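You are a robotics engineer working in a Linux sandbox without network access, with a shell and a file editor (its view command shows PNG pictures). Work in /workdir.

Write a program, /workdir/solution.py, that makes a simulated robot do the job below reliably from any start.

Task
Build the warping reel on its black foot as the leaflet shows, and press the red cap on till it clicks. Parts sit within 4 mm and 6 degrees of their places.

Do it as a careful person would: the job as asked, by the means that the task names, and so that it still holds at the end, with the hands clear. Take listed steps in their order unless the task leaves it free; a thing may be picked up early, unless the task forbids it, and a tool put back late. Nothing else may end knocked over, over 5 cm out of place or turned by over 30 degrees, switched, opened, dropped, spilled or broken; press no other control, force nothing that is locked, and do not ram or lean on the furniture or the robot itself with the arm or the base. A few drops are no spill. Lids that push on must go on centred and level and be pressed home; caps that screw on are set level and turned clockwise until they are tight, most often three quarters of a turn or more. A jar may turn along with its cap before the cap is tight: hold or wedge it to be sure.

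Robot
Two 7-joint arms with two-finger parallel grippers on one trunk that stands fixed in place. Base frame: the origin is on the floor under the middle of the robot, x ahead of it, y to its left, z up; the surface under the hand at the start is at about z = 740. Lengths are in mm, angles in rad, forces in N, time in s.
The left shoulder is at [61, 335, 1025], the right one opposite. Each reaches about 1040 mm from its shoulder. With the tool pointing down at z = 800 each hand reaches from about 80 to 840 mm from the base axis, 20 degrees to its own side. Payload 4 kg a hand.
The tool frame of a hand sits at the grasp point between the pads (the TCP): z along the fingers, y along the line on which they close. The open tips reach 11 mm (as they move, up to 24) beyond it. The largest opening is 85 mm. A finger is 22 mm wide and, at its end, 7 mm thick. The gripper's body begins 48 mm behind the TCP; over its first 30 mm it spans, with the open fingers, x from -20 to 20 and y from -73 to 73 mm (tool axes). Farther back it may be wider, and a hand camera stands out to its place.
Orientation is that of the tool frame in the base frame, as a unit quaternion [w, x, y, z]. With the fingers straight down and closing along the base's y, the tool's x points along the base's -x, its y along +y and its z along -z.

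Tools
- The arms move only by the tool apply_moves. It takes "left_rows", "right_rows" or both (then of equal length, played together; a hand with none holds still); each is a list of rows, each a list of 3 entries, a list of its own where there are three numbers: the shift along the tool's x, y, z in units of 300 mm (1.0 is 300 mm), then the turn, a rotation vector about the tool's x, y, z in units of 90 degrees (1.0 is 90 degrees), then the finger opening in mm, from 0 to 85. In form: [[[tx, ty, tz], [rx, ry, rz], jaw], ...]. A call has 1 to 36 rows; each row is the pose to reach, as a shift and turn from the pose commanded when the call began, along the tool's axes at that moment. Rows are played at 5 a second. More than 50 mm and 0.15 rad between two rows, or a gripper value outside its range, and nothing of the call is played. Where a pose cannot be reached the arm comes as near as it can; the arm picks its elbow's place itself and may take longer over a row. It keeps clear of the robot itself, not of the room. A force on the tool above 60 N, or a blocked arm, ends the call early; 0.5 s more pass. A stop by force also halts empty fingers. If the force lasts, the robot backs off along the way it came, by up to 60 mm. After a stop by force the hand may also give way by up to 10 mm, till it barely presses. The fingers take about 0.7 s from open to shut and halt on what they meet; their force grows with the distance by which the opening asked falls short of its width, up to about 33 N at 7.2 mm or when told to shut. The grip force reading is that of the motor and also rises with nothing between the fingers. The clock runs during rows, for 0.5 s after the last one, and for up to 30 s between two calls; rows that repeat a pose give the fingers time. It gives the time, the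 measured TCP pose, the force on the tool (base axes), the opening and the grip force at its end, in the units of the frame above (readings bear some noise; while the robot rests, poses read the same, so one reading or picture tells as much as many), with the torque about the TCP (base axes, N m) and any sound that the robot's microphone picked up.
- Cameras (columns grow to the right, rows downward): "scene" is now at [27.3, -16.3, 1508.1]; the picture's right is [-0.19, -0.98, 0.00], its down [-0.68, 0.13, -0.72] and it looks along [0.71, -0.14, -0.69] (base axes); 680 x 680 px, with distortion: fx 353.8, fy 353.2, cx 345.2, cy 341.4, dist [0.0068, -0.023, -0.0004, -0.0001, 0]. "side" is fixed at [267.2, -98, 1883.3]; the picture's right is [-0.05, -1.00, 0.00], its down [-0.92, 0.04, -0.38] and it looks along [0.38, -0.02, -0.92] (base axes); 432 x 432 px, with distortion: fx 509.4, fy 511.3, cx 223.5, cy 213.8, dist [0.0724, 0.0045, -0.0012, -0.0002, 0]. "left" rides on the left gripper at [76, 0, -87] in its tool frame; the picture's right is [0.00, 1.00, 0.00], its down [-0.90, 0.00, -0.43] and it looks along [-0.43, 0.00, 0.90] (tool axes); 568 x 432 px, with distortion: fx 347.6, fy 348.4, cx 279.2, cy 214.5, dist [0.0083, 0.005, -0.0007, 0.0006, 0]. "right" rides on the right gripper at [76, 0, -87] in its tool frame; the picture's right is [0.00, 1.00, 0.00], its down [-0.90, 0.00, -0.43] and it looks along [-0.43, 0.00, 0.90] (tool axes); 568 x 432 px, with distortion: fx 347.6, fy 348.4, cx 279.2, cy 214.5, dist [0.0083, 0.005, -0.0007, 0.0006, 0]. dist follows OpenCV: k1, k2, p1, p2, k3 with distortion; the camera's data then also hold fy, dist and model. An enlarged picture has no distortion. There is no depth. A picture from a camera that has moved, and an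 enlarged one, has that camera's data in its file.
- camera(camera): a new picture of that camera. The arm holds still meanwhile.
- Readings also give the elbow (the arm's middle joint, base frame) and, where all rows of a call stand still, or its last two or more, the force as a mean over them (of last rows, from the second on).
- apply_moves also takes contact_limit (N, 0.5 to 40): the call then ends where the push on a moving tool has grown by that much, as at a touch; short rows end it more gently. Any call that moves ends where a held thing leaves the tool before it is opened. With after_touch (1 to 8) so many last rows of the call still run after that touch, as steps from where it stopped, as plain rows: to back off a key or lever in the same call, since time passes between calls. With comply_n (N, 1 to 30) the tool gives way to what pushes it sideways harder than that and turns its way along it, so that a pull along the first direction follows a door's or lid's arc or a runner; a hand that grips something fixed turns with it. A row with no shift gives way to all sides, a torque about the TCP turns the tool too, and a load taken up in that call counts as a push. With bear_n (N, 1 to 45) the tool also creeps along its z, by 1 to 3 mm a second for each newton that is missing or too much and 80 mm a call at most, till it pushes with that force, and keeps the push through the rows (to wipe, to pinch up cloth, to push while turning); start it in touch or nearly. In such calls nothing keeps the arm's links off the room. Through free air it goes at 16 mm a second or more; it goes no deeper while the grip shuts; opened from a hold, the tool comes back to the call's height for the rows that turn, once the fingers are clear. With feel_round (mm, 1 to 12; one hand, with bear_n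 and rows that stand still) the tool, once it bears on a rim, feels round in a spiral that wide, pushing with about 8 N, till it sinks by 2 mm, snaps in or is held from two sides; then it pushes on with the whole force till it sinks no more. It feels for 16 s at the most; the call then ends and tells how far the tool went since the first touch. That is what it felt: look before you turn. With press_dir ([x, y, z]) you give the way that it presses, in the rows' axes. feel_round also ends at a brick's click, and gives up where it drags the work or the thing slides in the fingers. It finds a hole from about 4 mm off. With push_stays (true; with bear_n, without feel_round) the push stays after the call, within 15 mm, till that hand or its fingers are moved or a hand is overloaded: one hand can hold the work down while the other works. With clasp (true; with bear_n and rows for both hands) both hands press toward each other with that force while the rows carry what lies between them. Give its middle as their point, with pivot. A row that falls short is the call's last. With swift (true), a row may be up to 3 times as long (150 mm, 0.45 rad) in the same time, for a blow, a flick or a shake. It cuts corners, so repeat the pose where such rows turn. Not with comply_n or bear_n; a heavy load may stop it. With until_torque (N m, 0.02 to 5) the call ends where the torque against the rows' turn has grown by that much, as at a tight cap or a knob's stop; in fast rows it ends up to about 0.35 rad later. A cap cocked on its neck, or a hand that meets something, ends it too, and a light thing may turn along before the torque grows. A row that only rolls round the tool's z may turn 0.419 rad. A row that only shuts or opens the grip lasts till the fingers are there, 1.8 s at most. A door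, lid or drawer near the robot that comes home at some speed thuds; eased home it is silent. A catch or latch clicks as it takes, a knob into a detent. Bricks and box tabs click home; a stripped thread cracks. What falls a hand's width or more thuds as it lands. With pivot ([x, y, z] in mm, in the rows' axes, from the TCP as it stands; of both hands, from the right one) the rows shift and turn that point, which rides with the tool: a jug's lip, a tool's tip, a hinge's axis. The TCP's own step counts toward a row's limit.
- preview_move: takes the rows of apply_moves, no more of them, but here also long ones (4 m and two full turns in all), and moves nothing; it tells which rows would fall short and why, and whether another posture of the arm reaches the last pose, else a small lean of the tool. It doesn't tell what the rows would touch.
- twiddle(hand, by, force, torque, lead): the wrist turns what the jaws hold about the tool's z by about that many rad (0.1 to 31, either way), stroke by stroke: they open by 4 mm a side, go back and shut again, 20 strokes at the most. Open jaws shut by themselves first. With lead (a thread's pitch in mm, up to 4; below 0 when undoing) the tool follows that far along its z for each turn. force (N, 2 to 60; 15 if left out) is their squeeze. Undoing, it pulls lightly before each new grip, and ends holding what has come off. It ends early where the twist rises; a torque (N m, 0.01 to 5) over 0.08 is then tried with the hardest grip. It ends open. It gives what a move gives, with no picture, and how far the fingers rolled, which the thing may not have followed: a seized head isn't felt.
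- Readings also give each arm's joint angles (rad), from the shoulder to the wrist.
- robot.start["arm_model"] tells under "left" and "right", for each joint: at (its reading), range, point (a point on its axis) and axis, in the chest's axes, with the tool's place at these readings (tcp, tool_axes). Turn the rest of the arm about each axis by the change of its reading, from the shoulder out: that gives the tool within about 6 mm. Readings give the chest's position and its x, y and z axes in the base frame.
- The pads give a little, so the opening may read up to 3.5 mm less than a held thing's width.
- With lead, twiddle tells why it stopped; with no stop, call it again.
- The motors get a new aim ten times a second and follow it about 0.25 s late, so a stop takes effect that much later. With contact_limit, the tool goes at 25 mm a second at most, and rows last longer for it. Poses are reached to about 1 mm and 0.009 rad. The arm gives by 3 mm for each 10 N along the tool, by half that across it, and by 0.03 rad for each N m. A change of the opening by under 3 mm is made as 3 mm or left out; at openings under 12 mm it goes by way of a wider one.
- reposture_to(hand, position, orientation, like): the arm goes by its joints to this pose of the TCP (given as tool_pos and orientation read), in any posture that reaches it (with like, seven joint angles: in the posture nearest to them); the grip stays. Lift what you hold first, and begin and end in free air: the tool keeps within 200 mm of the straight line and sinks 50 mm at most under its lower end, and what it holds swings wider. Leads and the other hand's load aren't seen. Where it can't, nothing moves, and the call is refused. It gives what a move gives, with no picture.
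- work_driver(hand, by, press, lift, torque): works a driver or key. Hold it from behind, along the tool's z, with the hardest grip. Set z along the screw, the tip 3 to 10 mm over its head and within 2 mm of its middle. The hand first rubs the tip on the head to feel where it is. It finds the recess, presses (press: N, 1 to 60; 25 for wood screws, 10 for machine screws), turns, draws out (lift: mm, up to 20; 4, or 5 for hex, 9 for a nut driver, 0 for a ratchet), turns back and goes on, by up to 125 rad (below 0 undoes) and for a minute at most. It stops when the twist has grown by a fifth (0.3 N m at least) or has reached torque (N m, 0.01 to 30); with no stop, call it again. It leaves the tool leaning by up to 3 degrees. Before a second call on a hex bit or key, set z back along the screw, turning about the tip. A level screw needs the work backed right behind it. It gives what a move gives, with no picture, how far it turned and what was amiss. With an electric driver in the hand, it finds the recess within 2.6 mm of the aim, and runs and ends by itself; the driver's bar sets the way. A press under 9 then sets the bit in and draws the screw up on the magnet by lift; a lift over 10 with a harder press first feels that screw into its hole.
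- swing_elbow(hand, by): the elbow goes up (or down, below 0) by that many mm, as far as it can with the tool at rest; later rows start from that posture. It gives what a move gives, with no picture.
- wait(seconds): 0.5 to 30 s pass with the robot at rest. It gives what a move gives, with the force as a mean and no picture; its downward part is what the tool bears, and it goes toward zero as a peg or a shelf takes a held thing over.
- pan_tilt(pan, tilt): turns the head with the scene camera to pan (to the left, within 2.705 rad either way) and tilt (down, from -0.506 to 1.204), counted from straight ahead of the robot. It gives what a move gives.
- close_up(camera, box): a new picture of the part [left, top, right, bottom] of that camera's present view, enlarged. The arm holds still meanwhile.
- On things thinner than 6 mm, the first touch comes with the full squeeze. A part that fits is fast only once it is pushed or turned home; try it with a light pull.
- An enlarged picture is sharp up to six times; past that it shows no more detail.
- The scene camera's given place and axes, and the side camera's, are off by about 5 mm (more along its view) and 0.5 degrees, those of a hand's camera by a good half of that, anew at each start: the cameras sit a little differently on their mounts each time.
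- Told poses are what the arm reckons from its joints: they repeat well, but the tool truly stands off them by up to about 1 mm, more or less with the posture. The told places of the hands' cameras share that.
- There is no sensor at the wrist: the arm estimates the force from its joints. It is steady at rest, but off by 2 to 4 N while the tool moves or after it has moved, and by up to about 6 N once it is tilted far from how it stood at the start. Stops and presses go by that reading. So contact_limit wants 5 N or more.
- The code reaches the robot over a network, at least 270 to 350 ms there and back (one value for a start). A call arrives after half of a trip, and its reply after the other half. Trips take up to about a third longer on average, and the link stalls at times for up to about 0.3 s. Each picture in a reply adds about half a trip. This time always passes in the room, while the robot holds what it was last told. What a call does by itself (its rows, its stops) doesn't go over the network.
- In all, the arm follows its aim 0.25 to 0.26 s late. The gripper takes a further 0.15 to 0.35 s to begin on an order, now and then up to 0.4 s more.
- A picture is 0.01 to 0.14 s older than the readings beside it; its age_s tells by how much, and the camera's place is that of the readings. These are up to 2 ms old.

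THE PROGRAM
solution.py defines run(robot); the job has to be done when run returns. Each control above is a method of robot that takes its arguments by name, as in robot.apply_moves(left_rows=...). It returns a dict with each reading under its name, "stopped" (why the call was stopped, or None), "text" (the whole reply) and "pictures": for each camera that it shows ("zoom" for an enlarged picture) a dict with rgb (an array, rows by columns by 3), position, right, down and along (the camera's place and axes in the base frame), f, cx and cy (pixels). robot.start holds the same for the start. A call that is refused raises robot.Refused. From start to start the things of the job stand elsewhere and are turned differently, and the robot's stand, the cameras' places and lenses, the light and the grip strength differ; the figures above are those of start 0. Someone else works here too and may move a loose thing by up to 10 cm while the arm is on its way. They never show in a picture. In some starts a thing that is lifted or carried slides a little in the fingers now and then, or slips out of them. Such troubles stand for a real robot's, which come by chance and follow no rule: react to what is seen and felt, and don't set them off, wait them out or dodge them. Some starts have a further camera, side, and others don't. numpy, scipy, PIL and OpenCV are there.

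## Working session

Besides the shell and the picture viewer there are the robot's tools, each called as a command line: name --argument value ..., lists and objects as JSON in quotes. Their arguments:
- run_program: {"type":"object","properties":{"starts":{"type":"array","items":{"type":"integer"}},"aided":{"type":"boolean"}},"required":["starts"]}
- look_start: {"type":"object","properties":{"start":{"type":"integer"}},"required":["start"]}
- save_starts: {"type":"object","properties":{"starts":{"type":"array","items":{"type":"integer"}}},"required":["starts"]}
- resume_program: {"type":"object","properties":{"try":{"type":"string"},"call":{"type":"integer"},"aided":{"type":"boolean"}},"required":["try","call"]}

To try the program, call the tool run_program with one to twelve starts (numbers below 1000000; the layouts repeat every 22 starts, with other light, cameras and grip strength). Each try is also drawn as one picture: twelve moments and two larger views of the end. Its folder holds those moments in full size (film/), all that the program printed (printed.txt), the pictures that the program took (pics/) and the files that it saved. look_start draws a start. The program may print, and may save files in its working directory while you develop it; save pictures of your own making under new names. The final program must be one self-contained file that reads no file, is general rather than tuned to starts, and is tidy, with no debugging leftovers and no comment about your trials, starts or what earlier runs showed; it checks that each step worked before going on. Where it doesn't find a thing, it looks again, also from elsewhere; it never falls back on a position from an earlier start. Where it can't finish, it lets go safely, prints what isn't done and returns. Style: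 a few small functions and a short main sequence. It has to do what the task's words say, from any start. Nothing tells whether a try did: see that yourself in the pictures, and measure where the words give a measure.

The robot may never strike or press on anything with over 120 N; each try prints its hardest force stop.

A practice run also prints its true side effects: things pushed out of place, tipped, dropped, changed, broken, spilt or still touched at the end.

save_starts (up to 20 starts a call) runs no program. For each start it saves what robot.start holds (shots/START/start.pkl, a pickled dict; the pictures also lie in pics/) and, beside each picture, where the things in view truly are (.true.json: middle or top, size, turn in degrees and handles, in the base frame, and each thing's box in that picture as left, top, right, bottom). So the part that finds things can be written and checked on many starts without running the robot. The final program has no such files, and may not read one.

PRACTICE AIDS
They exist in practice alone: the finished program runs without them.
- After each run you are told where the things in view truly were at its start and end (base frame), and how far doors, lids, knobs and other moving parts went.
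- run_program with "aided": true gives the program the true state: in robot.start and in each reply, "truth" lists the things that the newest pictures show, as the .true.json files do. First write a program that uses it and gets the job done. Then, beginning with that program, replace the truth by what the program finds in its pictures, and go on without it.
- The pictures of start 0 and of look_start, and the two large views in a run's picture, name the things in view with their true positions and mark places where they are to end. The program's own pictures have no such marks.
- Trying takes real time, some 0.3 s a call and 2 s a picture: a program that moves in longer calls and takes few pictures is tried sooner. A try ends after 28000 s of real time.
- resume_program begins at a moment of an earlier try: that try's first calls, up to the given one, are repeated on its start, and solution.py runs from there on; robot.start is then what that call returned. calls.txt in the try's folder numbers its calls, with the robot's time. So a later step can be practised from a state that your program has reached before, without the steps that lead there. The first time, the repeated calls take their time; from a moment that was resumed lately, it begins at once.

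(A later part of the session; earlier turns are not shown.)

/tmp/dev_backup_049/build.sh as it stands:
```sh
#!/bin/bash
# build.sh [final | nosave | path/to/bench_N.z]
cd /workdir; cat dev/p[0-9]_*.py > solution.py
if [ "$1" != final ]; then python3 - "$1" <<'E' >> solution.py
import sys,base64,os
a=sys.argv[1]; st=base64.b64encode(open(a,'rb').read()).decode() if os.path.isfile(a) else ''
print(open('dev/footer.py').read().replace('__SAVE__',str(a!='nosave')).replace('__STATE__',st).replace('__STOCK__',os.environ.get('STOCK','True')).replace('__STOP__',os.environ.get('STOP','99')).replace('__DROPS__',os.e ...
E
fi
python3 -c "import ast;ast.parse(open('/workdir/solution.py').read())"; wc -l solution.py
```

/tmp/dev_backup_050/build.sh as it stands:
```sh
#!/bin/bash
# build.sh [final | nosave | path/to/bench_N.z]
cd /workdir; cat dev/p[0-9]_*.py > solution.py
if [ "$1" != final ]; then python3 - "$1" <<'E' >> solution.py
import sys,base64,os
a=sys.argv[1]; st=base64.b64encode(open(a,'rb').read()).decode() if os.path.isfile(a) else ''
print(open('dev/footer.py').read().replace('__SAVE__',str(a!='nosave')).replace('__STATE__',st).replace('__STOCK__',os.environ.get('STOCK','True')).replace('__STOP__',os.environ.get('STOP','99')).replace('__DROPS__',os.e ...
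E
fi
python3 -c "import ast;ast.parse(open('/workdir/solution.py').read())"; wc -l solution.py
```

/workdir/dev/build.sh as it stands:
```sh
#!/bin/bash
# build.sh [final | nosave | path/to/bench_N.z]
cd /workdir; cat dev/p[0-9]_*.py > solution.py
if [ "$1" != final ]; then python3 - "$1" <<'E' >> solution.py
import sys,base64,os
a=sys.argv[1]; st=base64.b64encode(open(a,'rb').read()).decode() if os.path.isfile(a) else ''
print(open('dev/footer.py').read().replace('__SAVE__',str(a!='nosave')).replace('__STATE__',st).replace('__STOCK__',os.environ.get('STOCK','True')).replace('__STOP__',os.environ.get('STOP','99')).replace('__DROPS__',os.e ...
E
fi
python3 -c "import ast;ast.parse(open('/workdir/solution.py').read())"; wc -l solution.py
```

View /tmp/m.png

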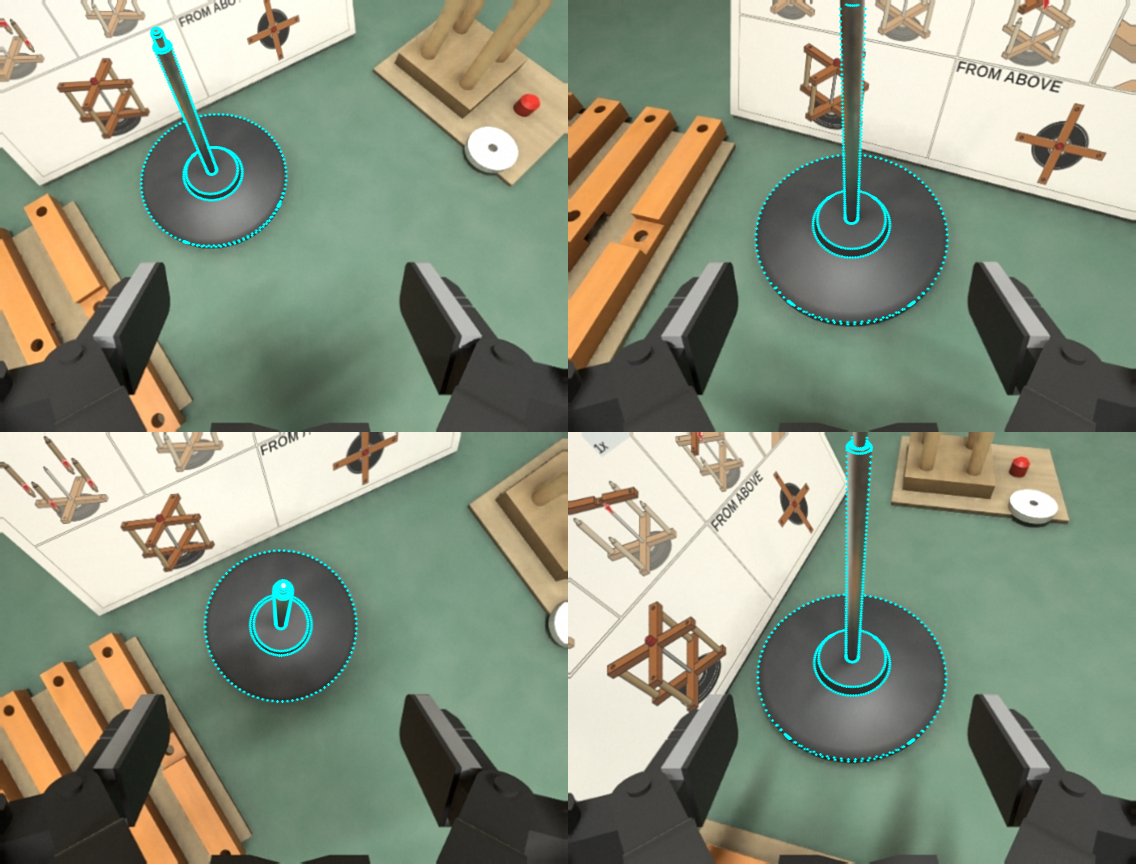

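```bash
cd /workdir; grep -n "def calibrate" -A75 dev/p6_bench.py; cmp solution.py /tmp/solution_050.py && echo same
```

```text
98:    def calibrate(self, hand):
99-        """Works out how the hand's camera sits on its mount, from looks at the foot."""
100-        self.bring_in(hand)
101-        marks, sights = np.array([(0, 0, 12), (0, 0, AXLE_TOP - 8)]), []
102-        for swing, tilt, distance in ((0, 45, 300), (45, 58, 230), (0, 28, 290), (-45, 58, 230)):
103-            for pose in hand.viewpoints(self.foot.at + 80 * UP, self.things(), (distance, distance + 40), swing,
104-                                        tilts=(tilt, tilt + 10)):
105-                hand.travel(pose, self.things(), pause=1)
106-                view = hand.view()
107-                guesses = [Thing(FOOT, frame(place)) for place in foot_places(view, self.foot)]
108-                foot = best_of(guesses, [view], [], (5, 5, 5, 0, 0, 0), 12)[0]
109-                if fit([foot], [view], [], (5, 5, 5, 1, 1, 0)) > 0.5:
110-                    sights.append((view.pose, carry(inv(view.pose) @ foot.pose, marks)))
111-                    self.foot.pose = shift(*foot.at[:2], TABLE_Z)
112-        if len(sights) < 2:
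113-            raise Trouble(f"the {hand.name} hand's camera doesn't see the foot")
114-
115-        def misses(values):
116-            correction, foot = shift(*values[:3]) @ turn(*values[3:6]), shift(*values[6:], TABLE_Z)
117-            errors = [(carry(inv(pose @ correction) @ foot, marks) - seen) / (0.5, 0.5, 0.8) for pose, seen in sights]
118-            return np.r_[np.ravel(errors), values[:6] / (2, 2, 3, 0.25, 0.25, 0.25)]
119-
120-        values = least_squares(misses, np.r_[np.zeros(6), self.foot.at[:2]], loss="soft_l1").x
121-        if np.abs(misses(values)).max() > 7:
122-            raise Trouble("the foot has moved between two looks")
123-        hand.correction = hand.correction @ shift(*values[:3]) @ turn(*values[3:6])
124-        self.foot.pose = shift(*values[6:], TABLE_Z)
125-
126-    def head_view(self, points):
127-        """A picture of some points from the head's camera, with both hands away; the reel's pose follows it."""
128-        for hand in self.hands:
129-            hand.park(self.things())
130-        part = zoom_box(self.head_picture, View(self.head_picture).pose, points)
131-        view = View(self.robot.close_up(camera="scene", box=part)["pictures"]["zoom"], self.head_correction)
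132-        self.follow_foot(view, [])
133-        self.follow_arms([view], [], 180)
134-        return view.keep_to(self.table)
135-
136-    def hand_views(self, point, radius=None):
137-        """Two pictures of a place from a hand's camera, enlarged to a radius round it if one is given.
138-
139-        Till a part has been taken, each further look comes from another side.
140-        """
141-        distances, sidestep = ((200, 250, 300, 350), 0.4) if radius else ((300, 350, 400), 0.25)
142-        swing, views = (0, 30, -30, 55, -55)[self.looks % 5], []
143-        self.looks += 1
144-        for hand in self.hands_for(point):
145-            for pose in [] if views else hand.viewpoints(point, self.things(), distances, swing, sidestep):
146-                self.bring_in(hand)
147-                hand.travel(pose, self.things())
148-                views.append(hand.view(radius and ball(point, radius)).keep_to(self.table))
149-        return views
150-
151-    def survey(self):
152-        """Looks over the whole table."""
153-        self.overview = self.head_view(box((400, 880), self.foot.at[1] + np.array([-560, 620]), (TABLE_Z,)))
154-        self.scan([self.overview], ARM)
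155-        self.rack = find_rack(self.overview, [thing for thing in self.things(but=self.rack)
156-                                              if thing.shape is not STAVE or thing in self.built]) or self.rack
157-        for shape in (RING, CAP, STAVE):
158-            self.scan([self.overview], shape)
159-
160-    def inspect(self, point, shape, close):
161-        """Looks at a place with a hand's camera, and notes the parts of this shape there."""
162-        radius = {RING: 75, CAP: 50}.get(shape) if close else None
163-        if views := self.hand_views(point, radius):
164-            if self.rack:
165-                refit(self.rack, views, self.things(but=self.rack), 8, (3, 3, 0, 0, 0, 1), 0.5)
166-            self.scan(views, shape, point if radius or shape in (ARM, STAVE) else None)
167-
168-    def scan(self, views, shape, focus=None):
169-        """Replaces what is known of the loose parts of this shape by what the views show.
170-
171-        Close views that are aimed at a focus make sure of the parts that are there, or that they show whole.
172-        """
173-        def aimed_at(pose):
same
```

```bash
cd /workdir; grep -n "calibrate" -B6 -A6 dev/p7_job.py dev/p6_bench.py | sed -n 1,120p; cat /tmp/c1.py
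```

```text
dev/p6_bench.py-65-
dev/p6_bench.py-66-    def get_ready(self):
dev/p6_bench.py-67-        """Gets a first overview, and sets all three cameras right by the foot."""
dev/p6_bench.py-68-        self.find_fixtures()
dev/p6_bench.py-69-        self.survey()
dev/p6_bench.py-70-        for hand in self.hands:
dev/p6_bench.py:71:            self.calibrate(hand)
dev/p6_bench.py-72-        measured = self.foot.at.copy()
dev/p6_bench.py-73-        self.survey()
dev/p6_bench.py-74-        offset, eye = frame(measured - self.foot.at), View(self.head_picture).pose
dev/p6_bench.py-75-        if norm(offset[:3, 3]) > 30:
dev/p6_bench.py-76-            raise Trouble("the foot is not where it was")
dev/p6_bench.py-77-        self.head_correction = inv(eye) @ offset @ eye @ self.head_correction
--
dev/p6_bench.py-92-            self.table, self.foot = table_outline(view), find_foot(view)
dev/p6_bench.py-93-            self.leaflet = self.foot and find_leaflet(view.keep_to(self.table), self.foot)
dev/p6_bench.py-94-            if self.leaflet:
dev/p6_bench.py-95-                return
dev/p6_bench.py-96-        raise Trouble("the foot and the leaflet are not in sight")
dev/p6_bench.py-97-
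dev/p6_bench.py:98:    def calibrate(self, hand):
dev/p6_bench.py-99-        """Works out how the hand's camera sits on its mount, from looks at the foot."""
dev/p6_bench.py-100-        self.bring_in(hand)
dev/p6_bench.py-101-        marks, sights = np.array([(0, 0, 12), (0, 0, AXLE_TOP - 8)]), []
dev/p6_bench.py-102-        for swing, tilt, distance in ((0, 45, 300), (45, 58, 230), (0, 28, 290), (-45, 58, 230)):
dev/p6_bench.py-103-            for pose in hand.viewpoints(self.foot.at + 80 * UP, self.things(), (distance, distance + 40), swing,
dev/p6_bench.py-104-                                        tilts=(tilt, tilt + 10)):
exec(open('/workdir/dev/env.py').read())
P='runs/050_start301/pics/'
head=load(P+'008_scene.png'); F=find_foot(head); print(desc(F)); ims=[]
marks=np.array([(0, 0, 12), (0, 0, AXLE_TOP - 8)]); sights=[]
for f in ('012','015','018','021'):
    view=load(P+f+'_left.png',opening=85)
    guesses=[Thing(FOOT,frame(p)) for p in foot_places(view,F)]
    foot,sc=best_of(guesses,[view],[],(5,5,5,0,0,0),12); a=desc(foot)
    s=fit([foot],[view],[],(5,5,5,1,1,0)); print(f,a,round(sc,2),'->',desc(foot),round(s,2)); ims.append(overlay(view,[foot]))
    if s>0.5: sights.append((view.pose, carry(inv(view.pose) @ foot.pose, marks))); F.pose=shift(*foot.at[:2],TABLE_Z)
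def misses(values):
    correction, foot = shift(*values[:3]) @ turn(*values[3:6]), shift(*values[6:], TABLE_Z)
    errors = [(carry(inv(pose @ correction) @ foot, marks) - seen) / (0.5, 0.5, 0.8) for pose, seen in sights]
    return np.r_[np.ravel(errors), values[:6] / (2, 2, 3, 0.25, 0.25, 0.25)]
v=least_squares(misses, np.r_[np.zeros(6), F.at[:2]], loss="soft_l1").x; print(v); print(misses(v).reshape(-1,6))
sheet(ims,cols=2)
```

```bash
cd /workdir; sed -i 's/if np.abs(misses(values)).max() > 7:/if np.abs(misses(values)).max() > 15:/' dev/p6_bench.py; dev/build.sh final; diff solution.py /tmp/solution_050.py; python -c "import ast;ast.parse(open('solution.py').read())"
```

```text
2000 solution.py
1466c1466
<         if np.abs(misses(values)).max() > 15:
---
>         if np.abs(misses(values)).max() > 7:
```

run_program --starts '[301,312,313,314,315,316,317,318,319,320,321,322]'

```text
start 301: the program ran to its end; ended at 687 s after 295 calls; force stops 0; side effects: none; picture: runs/051_start301/film.png
truly, at the start (base frame, mm): 
truly, at the end (base frame, mm): reel foot middle [669.0, -6.0, 841.0], turned 73.0 degrees; cross arm middle [669.0, -6.0, 783.0], turned -70.0 degrees; cross arm middle [669.0, -6.0, 783.0], turned 20.0 degrees; cross arm middle [669.0, -6.0, 921.0], turned -70.0 degrees; cross arm middle [669.0, -6.0, 921.0], turned 20.0 degrees; reel stave middle [630.0, 102.0, 852.0], turned -58.0 degrees; reel stave middle [561.0, -45.0, 852.0], turned -55.0 degrees; reel stave middle [708.0, -115.0, 852.0], turned -63.0 degrees; reel stave middle [777.0, 33.0, 852.0], turned -40.0 degrees; white bearing ring middle [669.0, -6.0, 770.0], turned 138.0 degrees; red end cap middle [669.0, -6.0, 941.0], turned 77.0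 degrees; blue towel middle [590.0, 566.0, 766.0], its own corners [[534.0, 480.0, 749.0], [567.0, 535.0, 741.0], [625.0, 650.0, 741.0], [530.0, 530.0, 754.0]], 16% lying open

start 312: the program ran to its end; ended at 773 s after 331 calls; force stops 0; side effects: none; picture: runs/051_start312/film.png
truly, at the start (base frame, mm): reel foot middle [668.0, 32.0, 841.0], turned -169.0 degrees; cross arm middle [708.0, 211.0, 755.0], turned 4.0 degrees; cross arm middle [704.0, 267.0, 755.0], turned 4.0 degrees; cross arm middle [700.0, 323.0, 755.0], turned 4.0 degrees; cross arm middle [696.0, 379.0, 755.0], turned 4.0 degrees; reel stave middle [733.0, -242.0, 824.0], turned -101.0 degrees; reel stave middle [722.0, -301.0, 824.0], turned -101.0 degrees; reel stave middle [790.0, -253.0, 824.0], turned -101.0 degrees; reel stave middle [779.0, -312.0, 824.0], turned -101.0 degrees; white bearing ring middle [620.0, -218.0, 750.0], turned 111.0 degrees; red end cap middle [594.0, -327.0, 753.0], turned -116.0 degrees
truly, at the end (base frame, mm): reel foot middle [668.0, 32.0, 841.0], turned -169.0 degrees; cross arm middle [669.0, 32.0, 783.0], turned -69.0 degrees; cross arm middle [669.0, 32.0, 783.0], turned 20.0 degrees; cross arm middle [669.0, 32.0, 921.0], turned -68.0 degrees; cross arm middle [669.0, 32.0, 921.0], turned 20.0 degrees; reel stave middle [711.0, -75.0, 852.0], turned -104.0 degrees; reel stave middle [777.0, 72.0, 852.0], turned -80.0 degrees; reel stave middle [627.0, 139.0, 852.0], turned -52.0 degrees; reel stave middle [561.0, -8.0, 852.0], turned -80.0 degrees; white bearing ring middle [669.0, 32.0, 770.0], turned 160.0 degrees; red end cap middle [668.0, 32.0, 941.0], turned -83.0 degrees; blue towel middle [640.0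, 567.0, 766.0], its own corners [[584.0, 480.0, 749.0], [617.0, 535.0, 741.0], [675.0, 650.0, 741.0], [580.0, 530.0, 754.0]], 16% lying open
the stave doesn't sit right

start 313: the program ran to its end; ended at 714 s after 287 calls; force stops 0; side effects: none; picture: runs/051_start313/film.png
truly, at the start (base frame, mm): reel foot middle [671.0, -93.0, 841.0], turned -18.0 degrees; cross arm middle [660.0, 56.0, 755.0], turned 0.0 degrees; cross arm middle [660.0, 112.0, 755.0], turned 0.0 degrees; cross arm middle [660.0, 168.0, 755.0], turned 0.0 degrees; cross arm middle [660.0, 224.0, 755.0], turned 0.0 degrees; reel stave middle [660.0, -380.0, 824.0], turned -90.0 degrees; reel stave middle [660.0, -440.0, 824.0], turned -90.0 degrees; reel stave middle [718.0, -380.0, 824.0], turned -90.0 degrees; reel stave middle [718.0, -440.0, 824.0], turned -90.0 degrees; white bearing ring middle [541.0, -351.0, 749.0], turned -60.0 degrees; red end cap middle [768.0, -447.0, 749.0], turned 110.0 degrees; arm board middle [660.0, 140.0, 743.0], turned -90.0 degrees; stave rack middle [650.0, -410.0, 752.0], turned -90.0 degrees; blue towel middle [590.0, 416.0, 766.0], its own corners [[534.0, 330.0, 749.0], [567.0, 385.0, 741.0], [625.0, 500.0, 741.0], [530.0, 380.0, 754.0]], 16% lying open
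truly, at the end (base frame, mm): reel foot middle [671.0, -93.0, 841.0], turned -18.0 degrees; cross arm middle [671.0, -93.0, 783.0], turned -65.0 degrees; cross arm middle [671.0, -93.0, 783.0], turned 24.0 degrees; cross arm middle [671.0, -93.0, 921.0], turned -65.0 degrees; cross arm middle [671.0, -93.0, 921.0], turned 24.0 degrees; reel stave middle [720.0, -198.0, 852.0], turned -77.0 degrees; reel stave middle [775.0, -45.0, 852.0], turned -75.0 degrees; reel stave middle [623.0, 11.0, 852.0], turned -69.0 degrees; reel stave middle [566.0, -140.0, 852.0], turned -72.0 degrees; white bearing ring middle [672.0, -93.0, 770.0], turned 17.0 degrees; red end cap middle [671.0, -93.0, 941.0], turned 128.0 degrees; blue towel middle [590.0, 416.0, 766.0], its own corners [[534.0, 330.0, 749.0], [567.0, 385.0, 741.0], [625.0, 500.0, 741.0], [530.0, 380.0, 754.0]], 16% lying open; stave rack middle [650.0, -410.0, 752.0], turned -90.0 degrees

start 314: the program ran to its end; ended at 715 s after 281 calls; force stops 0; side effects: none; picture: runs/051_start314/film.png
truly, at the start (base frame, mm): 
truly, at the end (base frame, mm): reel foot middle [602.0, -113.0, 841.0], turned -28.0 degrees; cross arm middle [601.0, -114.0, 783.0], turned -85.0 degrees; cross arm middle [601.0, -113.0, 783.0], turned 4.0 degrees; cross arm middle [602.0, -113.0, 921.0], turned -85.0 degrees; cross arm middle [602.0, -113.0, 921.0], turned 4.0 degrees; reel stave middle [611.0, -228.0, 852.0], turned -73.0 degrees; reel stave middle [716.0, -105.0, 852.0], turned -75.0 degrees; reel stave middle [591.0, 1.0, 852.0], turned -52.0 degrees; reel stave middle [487.0, -121.0, 852.0], turned -77.0 degrees; white bearing ring middle [602.0, -114.0, 770.0], turned -28.0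 degrees; red end cap middle [602.0, -113.0, 941.0], turned 61.0 degrees; blue towel middle [590.0, 466.0, 766.0], its own corners [[534.0, 380.0, 749.0], [567.0, 435.0, 741.0], [625.0, 550.0, 741.0], [530.0, 430.0, 754.0]], 16% lying open; stave rack middle [667.0, -367.0, 752.0], turned -82.0 degrees

start 315: the program ran to its end; ended at 754 s after 297 calls; force stops 0; side effects: none; picture: runs/051_start315/film.png
truly, at the start (base frame, mm): reel foot middle [634.0, 35.0, 841.0], turned 57.0 degrees; cross arm middle [631.0, 232.0, 755.0], turned 162.0 degrees; cross arm middle [653.0, 306.0, 755.0], turned -4.0 degrees; cross arm middle [656.0, 362.0, 755.0], turned -4.0 degrees; cross arm middle [660.0, 418.0, 755.0], turned -4.0 degrees; reel stave middle [660.0, -180.0, 824.0], turned -90.0 degrees; reel stave middle [660.0, -240.0, 824.0], turned -90.0 degrees; reel stave middle [718.0, -180.0, 824.0], turned -90.0 degrees; reel stave middle [718.0, -240.0, 824.0], turned -90.0 degrees; white bearing ring middle [704.0, -300.0, 748.0], turned 29.0 degrees; red end cap middle [746.0, -132.0, 755.0], turned 137.0 degrees; arm board middle [655.0, 334.0, 743.0], turned -94.0 degrees
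truly, at the end (base frame, mm): reel foot middle [634.0, 35.0, 841.0], turned 57.0 degrees; cross arm middle [634.0, 34.0, 783.0], turned 104.0 degrees; cross arm middle [634.0, 35.0, 783.0], turned 13.0 degrees; cross arm middle [634.0, 35.0, 921.0], turned -76.0 degrees; cross arm middle [634.0, 35.0, 921.0], turned 14.0 degrees; reel stave middle [663.0, -77.0, 852.0], turned -65.0 degrees; reel stave middle [746.0, 62.0, 852.0], turned -65.0 degrees; reel stave middle [605.0, 146.0, 852.0], turned -60.0 degrees; reel stave middle [523.0, 8.0, 852.0], turned -62.0 degrees; white bearing ring middle [634.0, 35.0, 770.0], turned 0.0 degrees; red end cap middle [634.0, 35.0, 941.0], turned 118.0 degrees; blue towel middle [590.0, 616.0, 766.0], its own corners [[534.0, 530.0, 749.0], [567.0, 585.0, 741.0], [625.0, 700.0, 741.0], [530.0, 580.0, 754.0]], 16% lying open; arm board middle [655.0, 334.0, 743.0], turned -93.0 degrees
something is in the way of the fingers at the cross arm

start 316: the program ran to its end; ended at 971 s after 367 calls; force stops 0; side effects: none; picture: runs/051_start316/film.png
truly, at the start (base frame, mm): reel foot middle [688.0, 30.0, 841.0], turned -12.0 degrees; cross arm middle [657.0, 250.0, 755.0], turned 1.0 degrees; cross arm middle [656.0, 306.0, 755.0], turned 1.0 degrees; cross arm middle [655.0, 362.0, 755.0], turned 1.0 degrees; cross arm middle [654.0, 418.0, 755.0], turned 1.0 degrees; reel stave middle [677.0, -211.0, 824.0], turned -79.0 degrees; reel stave middle [689.0, -270.0, 824.0], turned -79.0 degrees; reel stave middle [734.0, -200.0, 824.0], turned -79.0 degrees; reel stave middle [746.0, -259.0, 824.0], turned -79.0 degrees; white bearing ring middle [622.0, -214.0, 750.0], turned -172.0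 degrees; red end cap middle [536.0, -241.0, 749.0], turned -90.0 degrees
truly, at the end (base frame, mm): reel foot middle [688.0, 30.0, 841.0], turned -12.0 degrees; cross arm middle [688.0, 30.0, 783.0], turned -49.0 degrees; cross arm middle [688.0, 31.0, 783.0], turned 41.0 degrees; cross arm middle [688.0, 30.0, 921.0], turned -49.0 degrees; cross arm middle [688.0, 30.0, 921.0], turned 41.0 degrees; reel stave middle [613.0, 118.0, 852.0], turned -39.0 degrees; reel stave middle [600.0, -44.0, 852.0], turned -47.0 degrees; reel stave middle [763.0, -56.0, 852.0], turned -134.0 degrees; reel stave middle [775.0, 105.0, 852.0], turned -38.0 degrees; white bearing ring middle [688.0, 30.0, 770.0], turned -172.0 degrees; red end cap middle [688.0, 30.0, 941.0], turned -75.0 degrees; blue towel middle [590.0, 616.0, 766.0], its own corners [[534.0, 530.0, 749.0], [567.0, 585.0, 741.0], [625.0, 700.0, 741.0], [530.0, 580.0, 754.0]], 16% lying open; arm board middle [656.0, 333.0, 743.0], turned -89.0 degrees
the stave slipped out of the fingers
the stave doesn't sit right
the stave can't be brought to its seat with this grip
the stave can't be brought to its seat with this grip
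the stave can't be brought to its seat with this grip
the cross arm slipped out of the fingers

start 317: the program ran to its end; ended at 671 s after 287 calls; force stops 0; side effects: none; picture: runs/051_start317/film.png
truly, at the start (base frame, mm): reel foot middle [673.0, 16.0, 841.0], turned -165.0 degrees; cross arm middle [544.0, 247.0, 755.0], turned -11.0 degrees; cross arm middle [655.0, 305.0, 755.0], turned -2.0 degrees; cross arm middle [658.0, 361.0, 755.0], turned -2.0 degrees; cross arm middle [660.0, 417.0, 755.0], turned -2.0 degrees; reel stave middle [672.0, -184.0, 824.0], turned -86.0 degrees; reel stave middle [677.0, -244.0, 824.0], turned -86.0 degrees; reel stave middle [730.0, -180.0, 824.0], turned -86.0 degrees; reel stave middle [734.0, -240.0, 824.0], turned -86.0 degrees; white bearing ring middle [563.0, -200.0, 750.0], turned -53.0 degrees; red end cap middle [566.0, -307.0, 753.0], turned -38.0 degrees; stave rack middle [664.0, -215.0, 752.0], turned -86.0 degrees; arm board middle [657.0, 333.0, 743.0], turned -92.0 degrees
truly, at the end (base frame, mm): reel foot middle [673.0, 16.0, 841.0], turned -165.0 degrees; cross arm middle [673.0, 16.0, 783.0], turned -55.0 degrees; cross arm middle [673.0, 16.0, 783.0], turned 35.0 degrees; cross arm middle [673.0, 16.0, 921.0], turned -55.0 degrees; cross arm middle [673.0, 16.0, 921.0], turned 35.0 degrees; reel stave middle [739.0, -79.0, 852.0], turned -86.0 degrees; reel stave middle [768.0, 81.0, 852.0], turned -46.0 degrees; reel stave middle [607.0, 110.0, 852.0], turned -50.0 degrees; reel stave middle [579.0, -50.0, 852.0], turned -70.0 degrees; white bearing ring middle [674.0, 16.0, 770.0], turned 0.0 degrees; red end cap middle [673.0, 16.0, 941.0],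 turned 53.0 degrees; blue towel middle [590.0, 616.0, 766.0], its own corners [[534.0, 530.0, 749.0], [567.0, 585.0, 741.0], [625.0, 700.0, 741.0], [530.0, 580.0, 754.0]], 16% lying open; arm board middle [657.0, 333.0, 743.0], turned -92.0 degrees

start 318: the program ran to its end; ended at 750 s after 312 calls; force stops 0; side effects: none; picture: runs/051_start318/film.png
truly, at the start (base frame, mm): 
truly, at the end (base frame, mm): reel foot middle [599.0, -145.0, 841.0], turned 160.0 degrees; cross arm middle [599.0, -146.0, 783.0], turned -84.0 degrees; cross arm middle [598.0, -145.0, 783.0], turned 6.0 degrees; cross arm middle [599.0, -146.0, 921.0], turned -84.0 degrees; cross arm middle [599.0, -145.0, 921.0], turned 6.0 degrees; reel stave middle [611.0, -260.0, 852.0], turned -47.0 degrees; reel stave middle [713.0, -134.0, 852.0], turned -51.0 degrees; reel stave middle [586.0, -32.0, 852.0], turned -39.0 degrees; reel stave middle [484.0, -157.0, 852.0], turned -86.0 degrees; white bearing ring middle [599.0, -146.0, 770.0], turned -138.0 degrees; red end cap middle [599.0, -145.0, 941.0], turned -103.0 degrees; blue towel middle [540.0, 416.0, 766.0], its own corners [[484.0, 330.0, 749.0], [517.0, 385.0, 741.0], [575.0, 500.0, 741.0], [480.0, 380.0, 754.0]], 16% lying open; stave rack middle [623.0, -438.0, 752.0], turned -80.0 degrees

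start 319: the program ran to its end; ended at 697 s after 282 calls; force stops 0; side effects: none; picture: runs/051_start319/film.png
truly, at the start (base frame, mm): reel foot middle [661.0, 52.0, 841.0], turned 31.0 degrees; cross arm middle [653.0, 235.0, 755.0], turned 8.0 degrees; cross arm middle [710.0, 312.0, 755.0], turned 0.0 degrees; cross arm middle [710.0, 368.0, 755.0], turned 0.0 degrees; cross arm middle [710.0, 424.0, 755.0], turned 0.0 degrees; reel stave middle [710.0, -180.0, 824.0], turned -90.0 degrees; reel stave middle [710.0, -240.0, 824.0], turned -90.0 degrees; reel stave middle [768.0, -180.0, 824.0], turned -90.0 degrees; reel stave middle [768.0, -240.0, 824.0], turned -90.0 degrees; white bearing ring middle [588.0, -169.0, 749.0], turned -56.0 degrees; red end cap middle [666.0, -300.0, 752.0], turned -178.0 degrees; stave rack middle [700.0, -210.0, 752.0], turned -90.0 degrees
truly, at the end (base frame, mm): reel foot middle [661.0, 52.0, 841.0], turned 31.0 degrees; cross arm middle [661.0, 52.0, 783.0], turned -70.0 degrees; cross arm middle [661.0, 52.0, 783.0], turned 20.0 degrees; cross arm middle [661.0, 52.0, 921.0], turned -70.0 degrees; cross arm middle [661.0, 52.0, 921.0], turned 20.0 degrees; reel stave middle [701.0, -56.0, 852.0], turned -66.0 degrees; reel stave middle [769.0, 92.0, 852.0], turned -59.0 degrees; reel stave middle [621.0, 159.0, 852.0], turned -58.0 degrees; reel stave middle [553.0, 12.0, 852.0], turned -73.0 degrees; white bearing ring middle [661.0, 53.0, 770.0], turned -12.0 degrees; red end cap middle [661.0, 52.0, 941.0], turned -117.0 degrees; blue towel middle [640.0, 617.0, 766.0], its own corners [[584.0, 530.0, 749.0], [617.0, 585.0, 741.0], [675.0, 700.0, 741.0], [580.0, 580.0,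 754.0]], 16% lying open

start 320: the program ran to its end; ended at 713 s after 284 calls; force stops 0; side effects: none; picture: runs/051_start320/film.png
truly, at the start (base frame, mm): reel foot middle [545.0, -25.0, 841.0], turned 126.0 degrees; cross arm middle [608.0, 156.0, 755.0], turned 1.0 degrees; cross arm middle [607.0, 212.0, 755.0], turned 1.0 degrees; cross arm middle [606.0, 268.0, 755.0], turned 1.0 degrees; cross arm middle [604.0, 324.0, 755.0], turned 1.0 degrees; reel stave middle [603.0, -282.0, 824.0], turned -88.0 degrees; reel stave middle [605.0, -342.0, 824.0], turned -88.0 degrees; reel stave middle [661.0, -279.0, 824.0], turned -88.0 degrees; reel stave middle [663.0, -339.0, 824.0], turned -88.0 degrees; white bearing ring middle [642.0, -400.0, 748.0], turned -129.0 degrees; red end cap middle [635.0, -214.0, 751.0], turned 163.0 degrees; stave rack middle [594.0, -312.0, 752.0], turned -88.0 degrees; arm board middle [606.0, 240.0, 743.0], turned -89.0 degrees; warping reel leaflet middle [855.0, -129.0, 873.0], turned -92.0 degrees
truly, at the end (base frame, mm): reel foot middle [545.0, -25.0, 841.0], turned 126.0 degrees; cross arm middle [545.0, -25.0, 783.0], turned -79.0 degrees; cross arm middle [545.0, -25.0, 783.0], turned 11.0 degrees; cross arm middle [545.0, -26.0, 921.0], turned -79.0 degrees; cross arm middle [545.0, -26.0, 921.0], turned 11.0 degrees; reel stave middle [567.0, -138.0, 852.0], turned -84.0 degrees; reel stave middle [658.0, -4.0, 852.0], turned -62.0 degrees; reel stave middle [523.0, 87.0, 852.0], turned -47.0 degrees; reel stave middle [432.0, -46.0, 852.0], turned -70.0 degrees; white bearing ring middle [546.0, -25.0, 770.0], turned 169.0 degrees; red end cap middle [545.0, -25.0,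 941.0], turned 110.0 degrees; blue towel middle [540.0, 516.0, 766.0], its own corners [[484.0, 430.0, 749.0], [517.0, 485.0, 741.0], [575.0, 600.0, 741.0], [480.0, 480.0, 754.0]], 16% lying open; stave rack middle [594.0, -312.0, 752.0], turned -88.0 degrees

start 321: the program ran to its end; ended at 710 s after 285 calls; force stops 0; side effects: none; picture: runs/051_start321/film.png
truly, at the start (base frame, mm): reel foot middle [635.0, -22.0, 841.0], turned 127.0 degrees; cross arm middle [664.0, 153.0, 755.0], turned 9.0 degrees; cross arm middle [655.0, 209.0, 755.0], turned 9.0 degrees; cross arm middle [646.0, 264.0, 755.0], turned 9.0 degrees; cross arm middle [636.0, 319.0, 755.0], turned 9.0 degrees; reel stave middle [660.0, -280.0, 824.0], turned -90.0 degrees; reel stave middle [660.0, -340.0, 824.0], turned -90.0 degrees; reel stave middle [718.0, -280.0, 824.0], turned -90.0 degrees; reel stave middle [718.0, -340.0, 824.0], turned -90.0 degrees; white bearing ring middle [645.0, -402.0, 748.0], turned -62.0 degrees; red end cap middle [533.0, -307.0, 749.0], turned 87.0 degrees; stave rack middle [650.0, -310.0, 752.0], turned -90.0 degrees; arm board middle [650.0, 236.0, 743.0], turned -81.0 degrees
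truly, at the end (base frame, mm): reel foot middle [635.0, -22.0, 841.0], turned 127.0 degrees; cross arm middle [635.0, -22.0, 783.0], turned -77.0 degrees; cross arm middle [635.0, -22.0, 783.0], turned 13.0 degrees; cross arm middle [636.0, -23.0, 921.0], turned -77.0 degrees; cross arm middle [636.0, -22.0, 921.0], turned 13.0 degrees; reel stave middle [662.0, -134.0, 852.0], turned -77.0 degrees; reel stave middle [748.0, 3.0, 852.0], turned -81.0 degrees; reel stave middle [609.0, 90.0, 852.0], turned -52.0 degrees; reel stave middle [523.0, -47.0, 852.0], turned -66.0 degrees; white bearing ring middle [636.0, -22.0, 770.0], turned -67.0 degrees; red end cap middle [635.0, -22.0, 941.0], turned 93.0 degrees; blue towel middle [590.0, 516.0, 766.0], its own corners [[534.0, 430.0, 749.0], [567.0, 485.0, 741.0], [625.0, 600.0, 741.0], [530.0, 480.0, 754.0]], 16% lying open

start 322: the program ran to its end; ended at 925 s after 387 calls; force stops 0; side effects: none; picture: runs/051_start322/film.png
truly, at the start (base frame, mm): reel foot middle [692.0, -118.0, 841.0], turned -45.0 degrees; cross arm middle [714.0, 106.0, 755.0], turned 0.0 degrees; cross arm middle [714.0, 162.0, 755.0], turned 0.0 degrees; cross arm middle [713.0, 218.0, 755.0], turned 0.0 degrees; cross arm middle [713.0, 274.0, 755.0], turned 0.0 degrees; reel stave middle [710.0, -330.0, 824.0], turned -90.0 degrees; reel stave middle [710.0, -390.0, 824.0], turned -90.0 degrees; reel stave middle [768.0, -330.0, 824.0], turned -90.0 degrees; reel stave middle [768.0, -390.0, 824.0], turned -90.0 degrees; white bearing ring middle [711.0, -451.0, 748.0], turned -21.0 degrees; red end cap middle [817.0, -364.0, 749.0], turned -86.0 degrees; arm board middle [714.0, 190.0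, 743.0], turned -90.0 degrees; blue towel middle [640.0, 467.0, 766.0], its own corners [[584.0, 380.0, 749.0], [617.0, 435.0, 741.0], [675.0, 550.0, 741.0], [580.0, 430.0, 754.0]], 16% lying open
truly, at the end (base frame, mm): reel foot middle [692.0, -118.0, 841.0], turned -45.0 degrees; cross arm middle [692.0, -118.0, 783.0], turned -79.0 degrees; cross arm middle [692.0, -118.0, 783.0], turned 11.0 degrees; cross arm middle [692.0, -118.0, 921.0], turned -78.0 degrees; cross arm middle [691.0, -118.0, 921.0], turned 11.0 degrees; reel stave middle [715.0, -231.0, 852.0], turned -82.0 degrees; reel stave middle [804.0, -96.0, 852.0], turned -65.0 degrees; reel stave middle [669.0, -5.0, 852.0], turned -64.0 degrees; reel stave middle [579.0, -140.0, 852.0], turned -71.0 degrees; white bearing ring middle [692.0, -118.0, 770.0], turned -54.0 degrees; red end cap middle [692.0, -118.0, 941.0], turned -16.0 degrees; blue towel middle [640.0, 467.0, 766.0], its own corners [[584.0, 380.0, 749.0], [617.0, 435.0, 741.0], [675.0, 550.0, 741.0], [580.0, 430.0, 754.0]], 16% lying open
the cross arm slipped out of the fingers
the cross arm slipped out of the fingers
the cap slipped out of the fingers
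```

```bash
cd /workdir; cp solution.py /tmp/solution_051.py; for d in runs/051_start*; do echo "$d clicks: $(grep -ci click $d/calls.txt) thuds: $(grep -ci thud $d/calls.txt) | $(tr '\n' ';' < $d/printed.txt)"; done; tail -n 8 runs/051_start322/calls.txt | cut -c1-260; grep -nE "open\(|truth|pickle|imwrite|\.save\(|TODO|debug|start [0-9]" solution.py; tail -n 45 solution.py
```

```text
runs/051_start301 clicks: 0 thuds: 0 | 
runs/051_start312 clicks: 0 thuds: 0 | the stave doesn't sit right;
runs/051_start313 clicks: 0 thuds: 0 | 
runs/051_start314 clicks: 0 thuds: 0 | 
runs/051_start315 clicks: 0 thuds: 0 | something is in the way of the fingers at the cross arm;
runs/051_start316 clicks: 0 thuds: 0 | the stave slipped out of the fingers;the stave doesn't sit right;the stave can't be brought to its seat with this grip;the stave can't be brought to its seat with this grip;the stave can't be brought to its seat with this grip;the cross arm slipped out of the fingers;
runs/051_start317 clicks: 0 thuds: 0 | 
runs/051_start318 clicks: 0 thuds: 0 | 
runs/051_start319 clicks: 0 thuds: 0 | 
runs/051_start320 clicks: 0 thuds: 0 | 
runs/051_start321 clicks: 0 thuds: 0 | 
runs/051_start322 clicks: 0 thuds: 0 | the cross arm slipped out of the fingers;the cross arm slipped out of the fingers;the cap slipped out of the fingers;
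380 909.1 s apply_moves
381 911.1 s apply_moves
382 912.9 s apply_moves
383 914.5 s apply_moves
384 919.5 s apply_moves
385 920.8 s wait
386 921.9 s apply_moves
387 925.0 s reposture_to
        put_down(bench, hand)
    if not (hand and hand.held):
        if failures:
            bench.take_stock()
        if len(bench.built) > count:
            return
        mend(bench)
        hand = fetch(bench)
    if hand:
        put_on(bench, hand)


def persist(robot, step, tries):
    """Does a step, telling it how often it has failed, till it works; tells whether it did."""
    for failures in range(tries):
        try:
            step(failures)
            return True
        except (Trouble, robot.Refused) as trouble:
            print(trouble)
    return False


def stand_back(bench, hand, failures):
    """Lets go of what the hand still holds, on the table or else on what is under it, and clears the hand away."""
    if hand.held and not failures:
        put_down(bench, hand)
    if hand.held:
        hand.feel((TABLE_Z - hand.held.lowest()) * UP, 7)
        let_go(hand)
    if failures:
        hand.move(shift(z=30) @ hand.aim)
    hand.park(bench.things())


def run(robot):
    bench = Bench(robot)
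    if persist(robot, lambda failures: bench.get_ready(), 3):
        for _ in range(2 * len(ORDER)):
            if not (bench.lacking() and persist(robot, partial(add_part, bench), 10)):
                break
    for hand in bench.hands:
        persist(robot, partial(stand_back, bench, hand), 3)
    if bench.lacking():
        print("Not done:", ", ".join(shape.name for shape in bench.lacking()))
```

View /workdir/runs/051_start322/film.png

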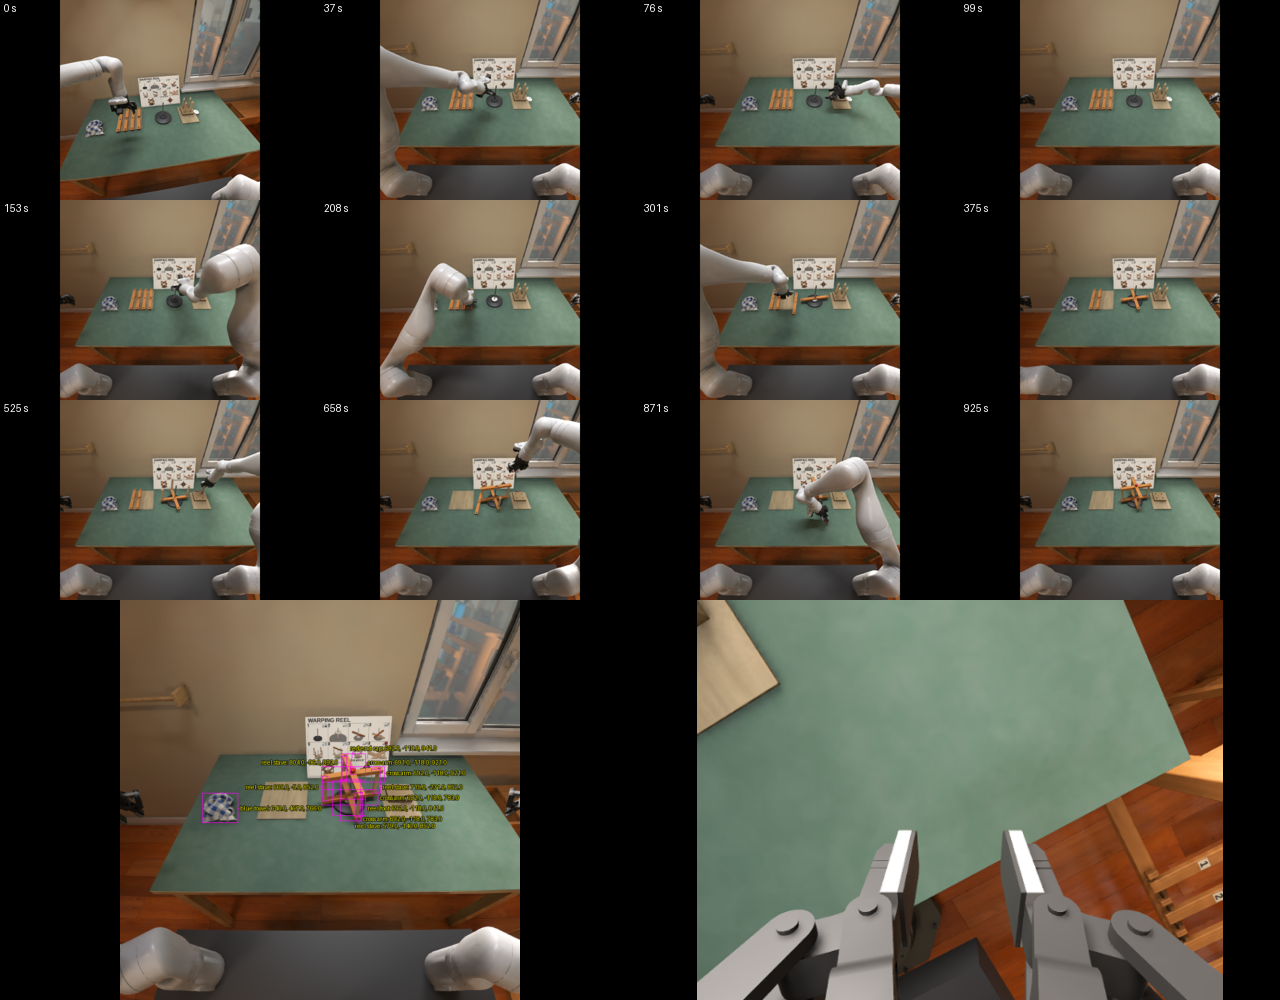

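View /workdir/runs/051_start316/film.png

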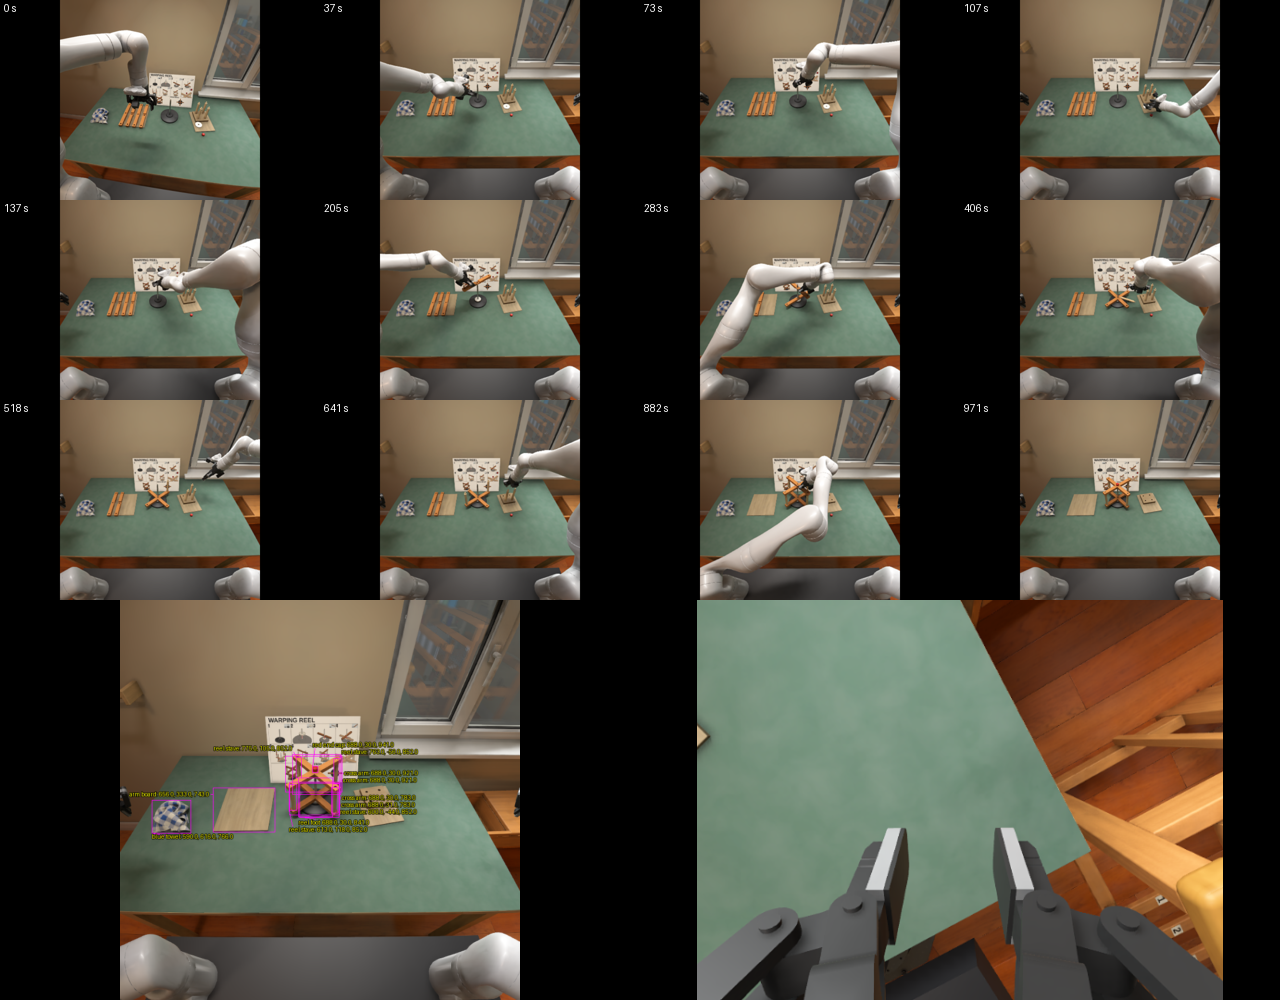

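```bash
cd /workdir; grep -n -i "click" solution.py; n=$(grep -n -i "click" solution.py | tail -1 | cut -d: -f1); sed -n "$((n-22)),$((n+14))p" solution.py; cmp solution.py /tmp/solution_051.py && echo unchanged
```

```text
939:        self.heard |= {sound for sound in ("snap", "click") if sound in reply["text"]}
1896:    """Presses the cap on till it clicks; where no click is heard, a light pull tells whether it is fast."""
1899:        if hand.heard & {"snap", "click"}:
1902:    return bool(hand.heard & {"snap", "click"}) or not hand.feel(6 * UP, 6, 4)
1906:    """Puts the held part on its seat, lets go, and checks that it is there: the cap by its click, the rest by sight."""
    """Lowers the held part onto its seat, wriggling an arm into the other's notch; tells whether it got there."""
    entered, notch_down = hand.held.at[2] - seat[2, 3] - 34, hand.held.shape is ARM and bool(seat[2, 2] < 0)
    stages = [(entered, 7, 10)] if entered > 21 else [(21, 7, 10)] * notch_down
    stages += [(height, 10, 25) for height in np.arange(21, entered, 50)[::-1]]
    if not all(lower_to(hand, seat, *stage) for stage in stages):
        return False
    for height in (13, 5) if notch_down else ():
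        hand.wriggle(hand.held.at[2] - seat[2, 3] - height)
    return lower_to(hand, seat, -1.5, 7, 10)


def press_home(hand):
    """Presses the cap on till it clicks; where no click is heard, a light pull tells whether it is fast."""
    for force in (14, 22, 30):
        hand.press(force)
        if hand.heard & {"snap", "click"}:
            break
    hand.press(2)
    return bool(hand.heard & {"snap", "click"}) or not hand.feel(6 * UP, 6, 4)


def put_on(bench, hand):
    """Puts the held part on its seat, lets go, and checks that it is there: the cap by its click, the rest by sight."""
    shape, count = hand.held.shape, len(bench.built)
    if bench.on_axle(hand.held):
        seat = hand.held.pose if shape is CAP else line_up_on_axle(bench, hand)
    else:
        seat = line_up(bench, hand, bench.seat())
    hand.heard.clear()
    if not (lower(hand, seat) and (shape is not CAP or press_home(hand))):
        lift(bench, hand)
        raise Trouble(f"the {shape.name} doesn't go home")
    let_go(hand)
    if shape is CAP:
        bench.built.append(Thing(shape, seat))
    else:
        bench.loose += bench.check_seat([hand.view(Thing(shape, seat).surroundings(18))], True, seat)
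unchanged
```

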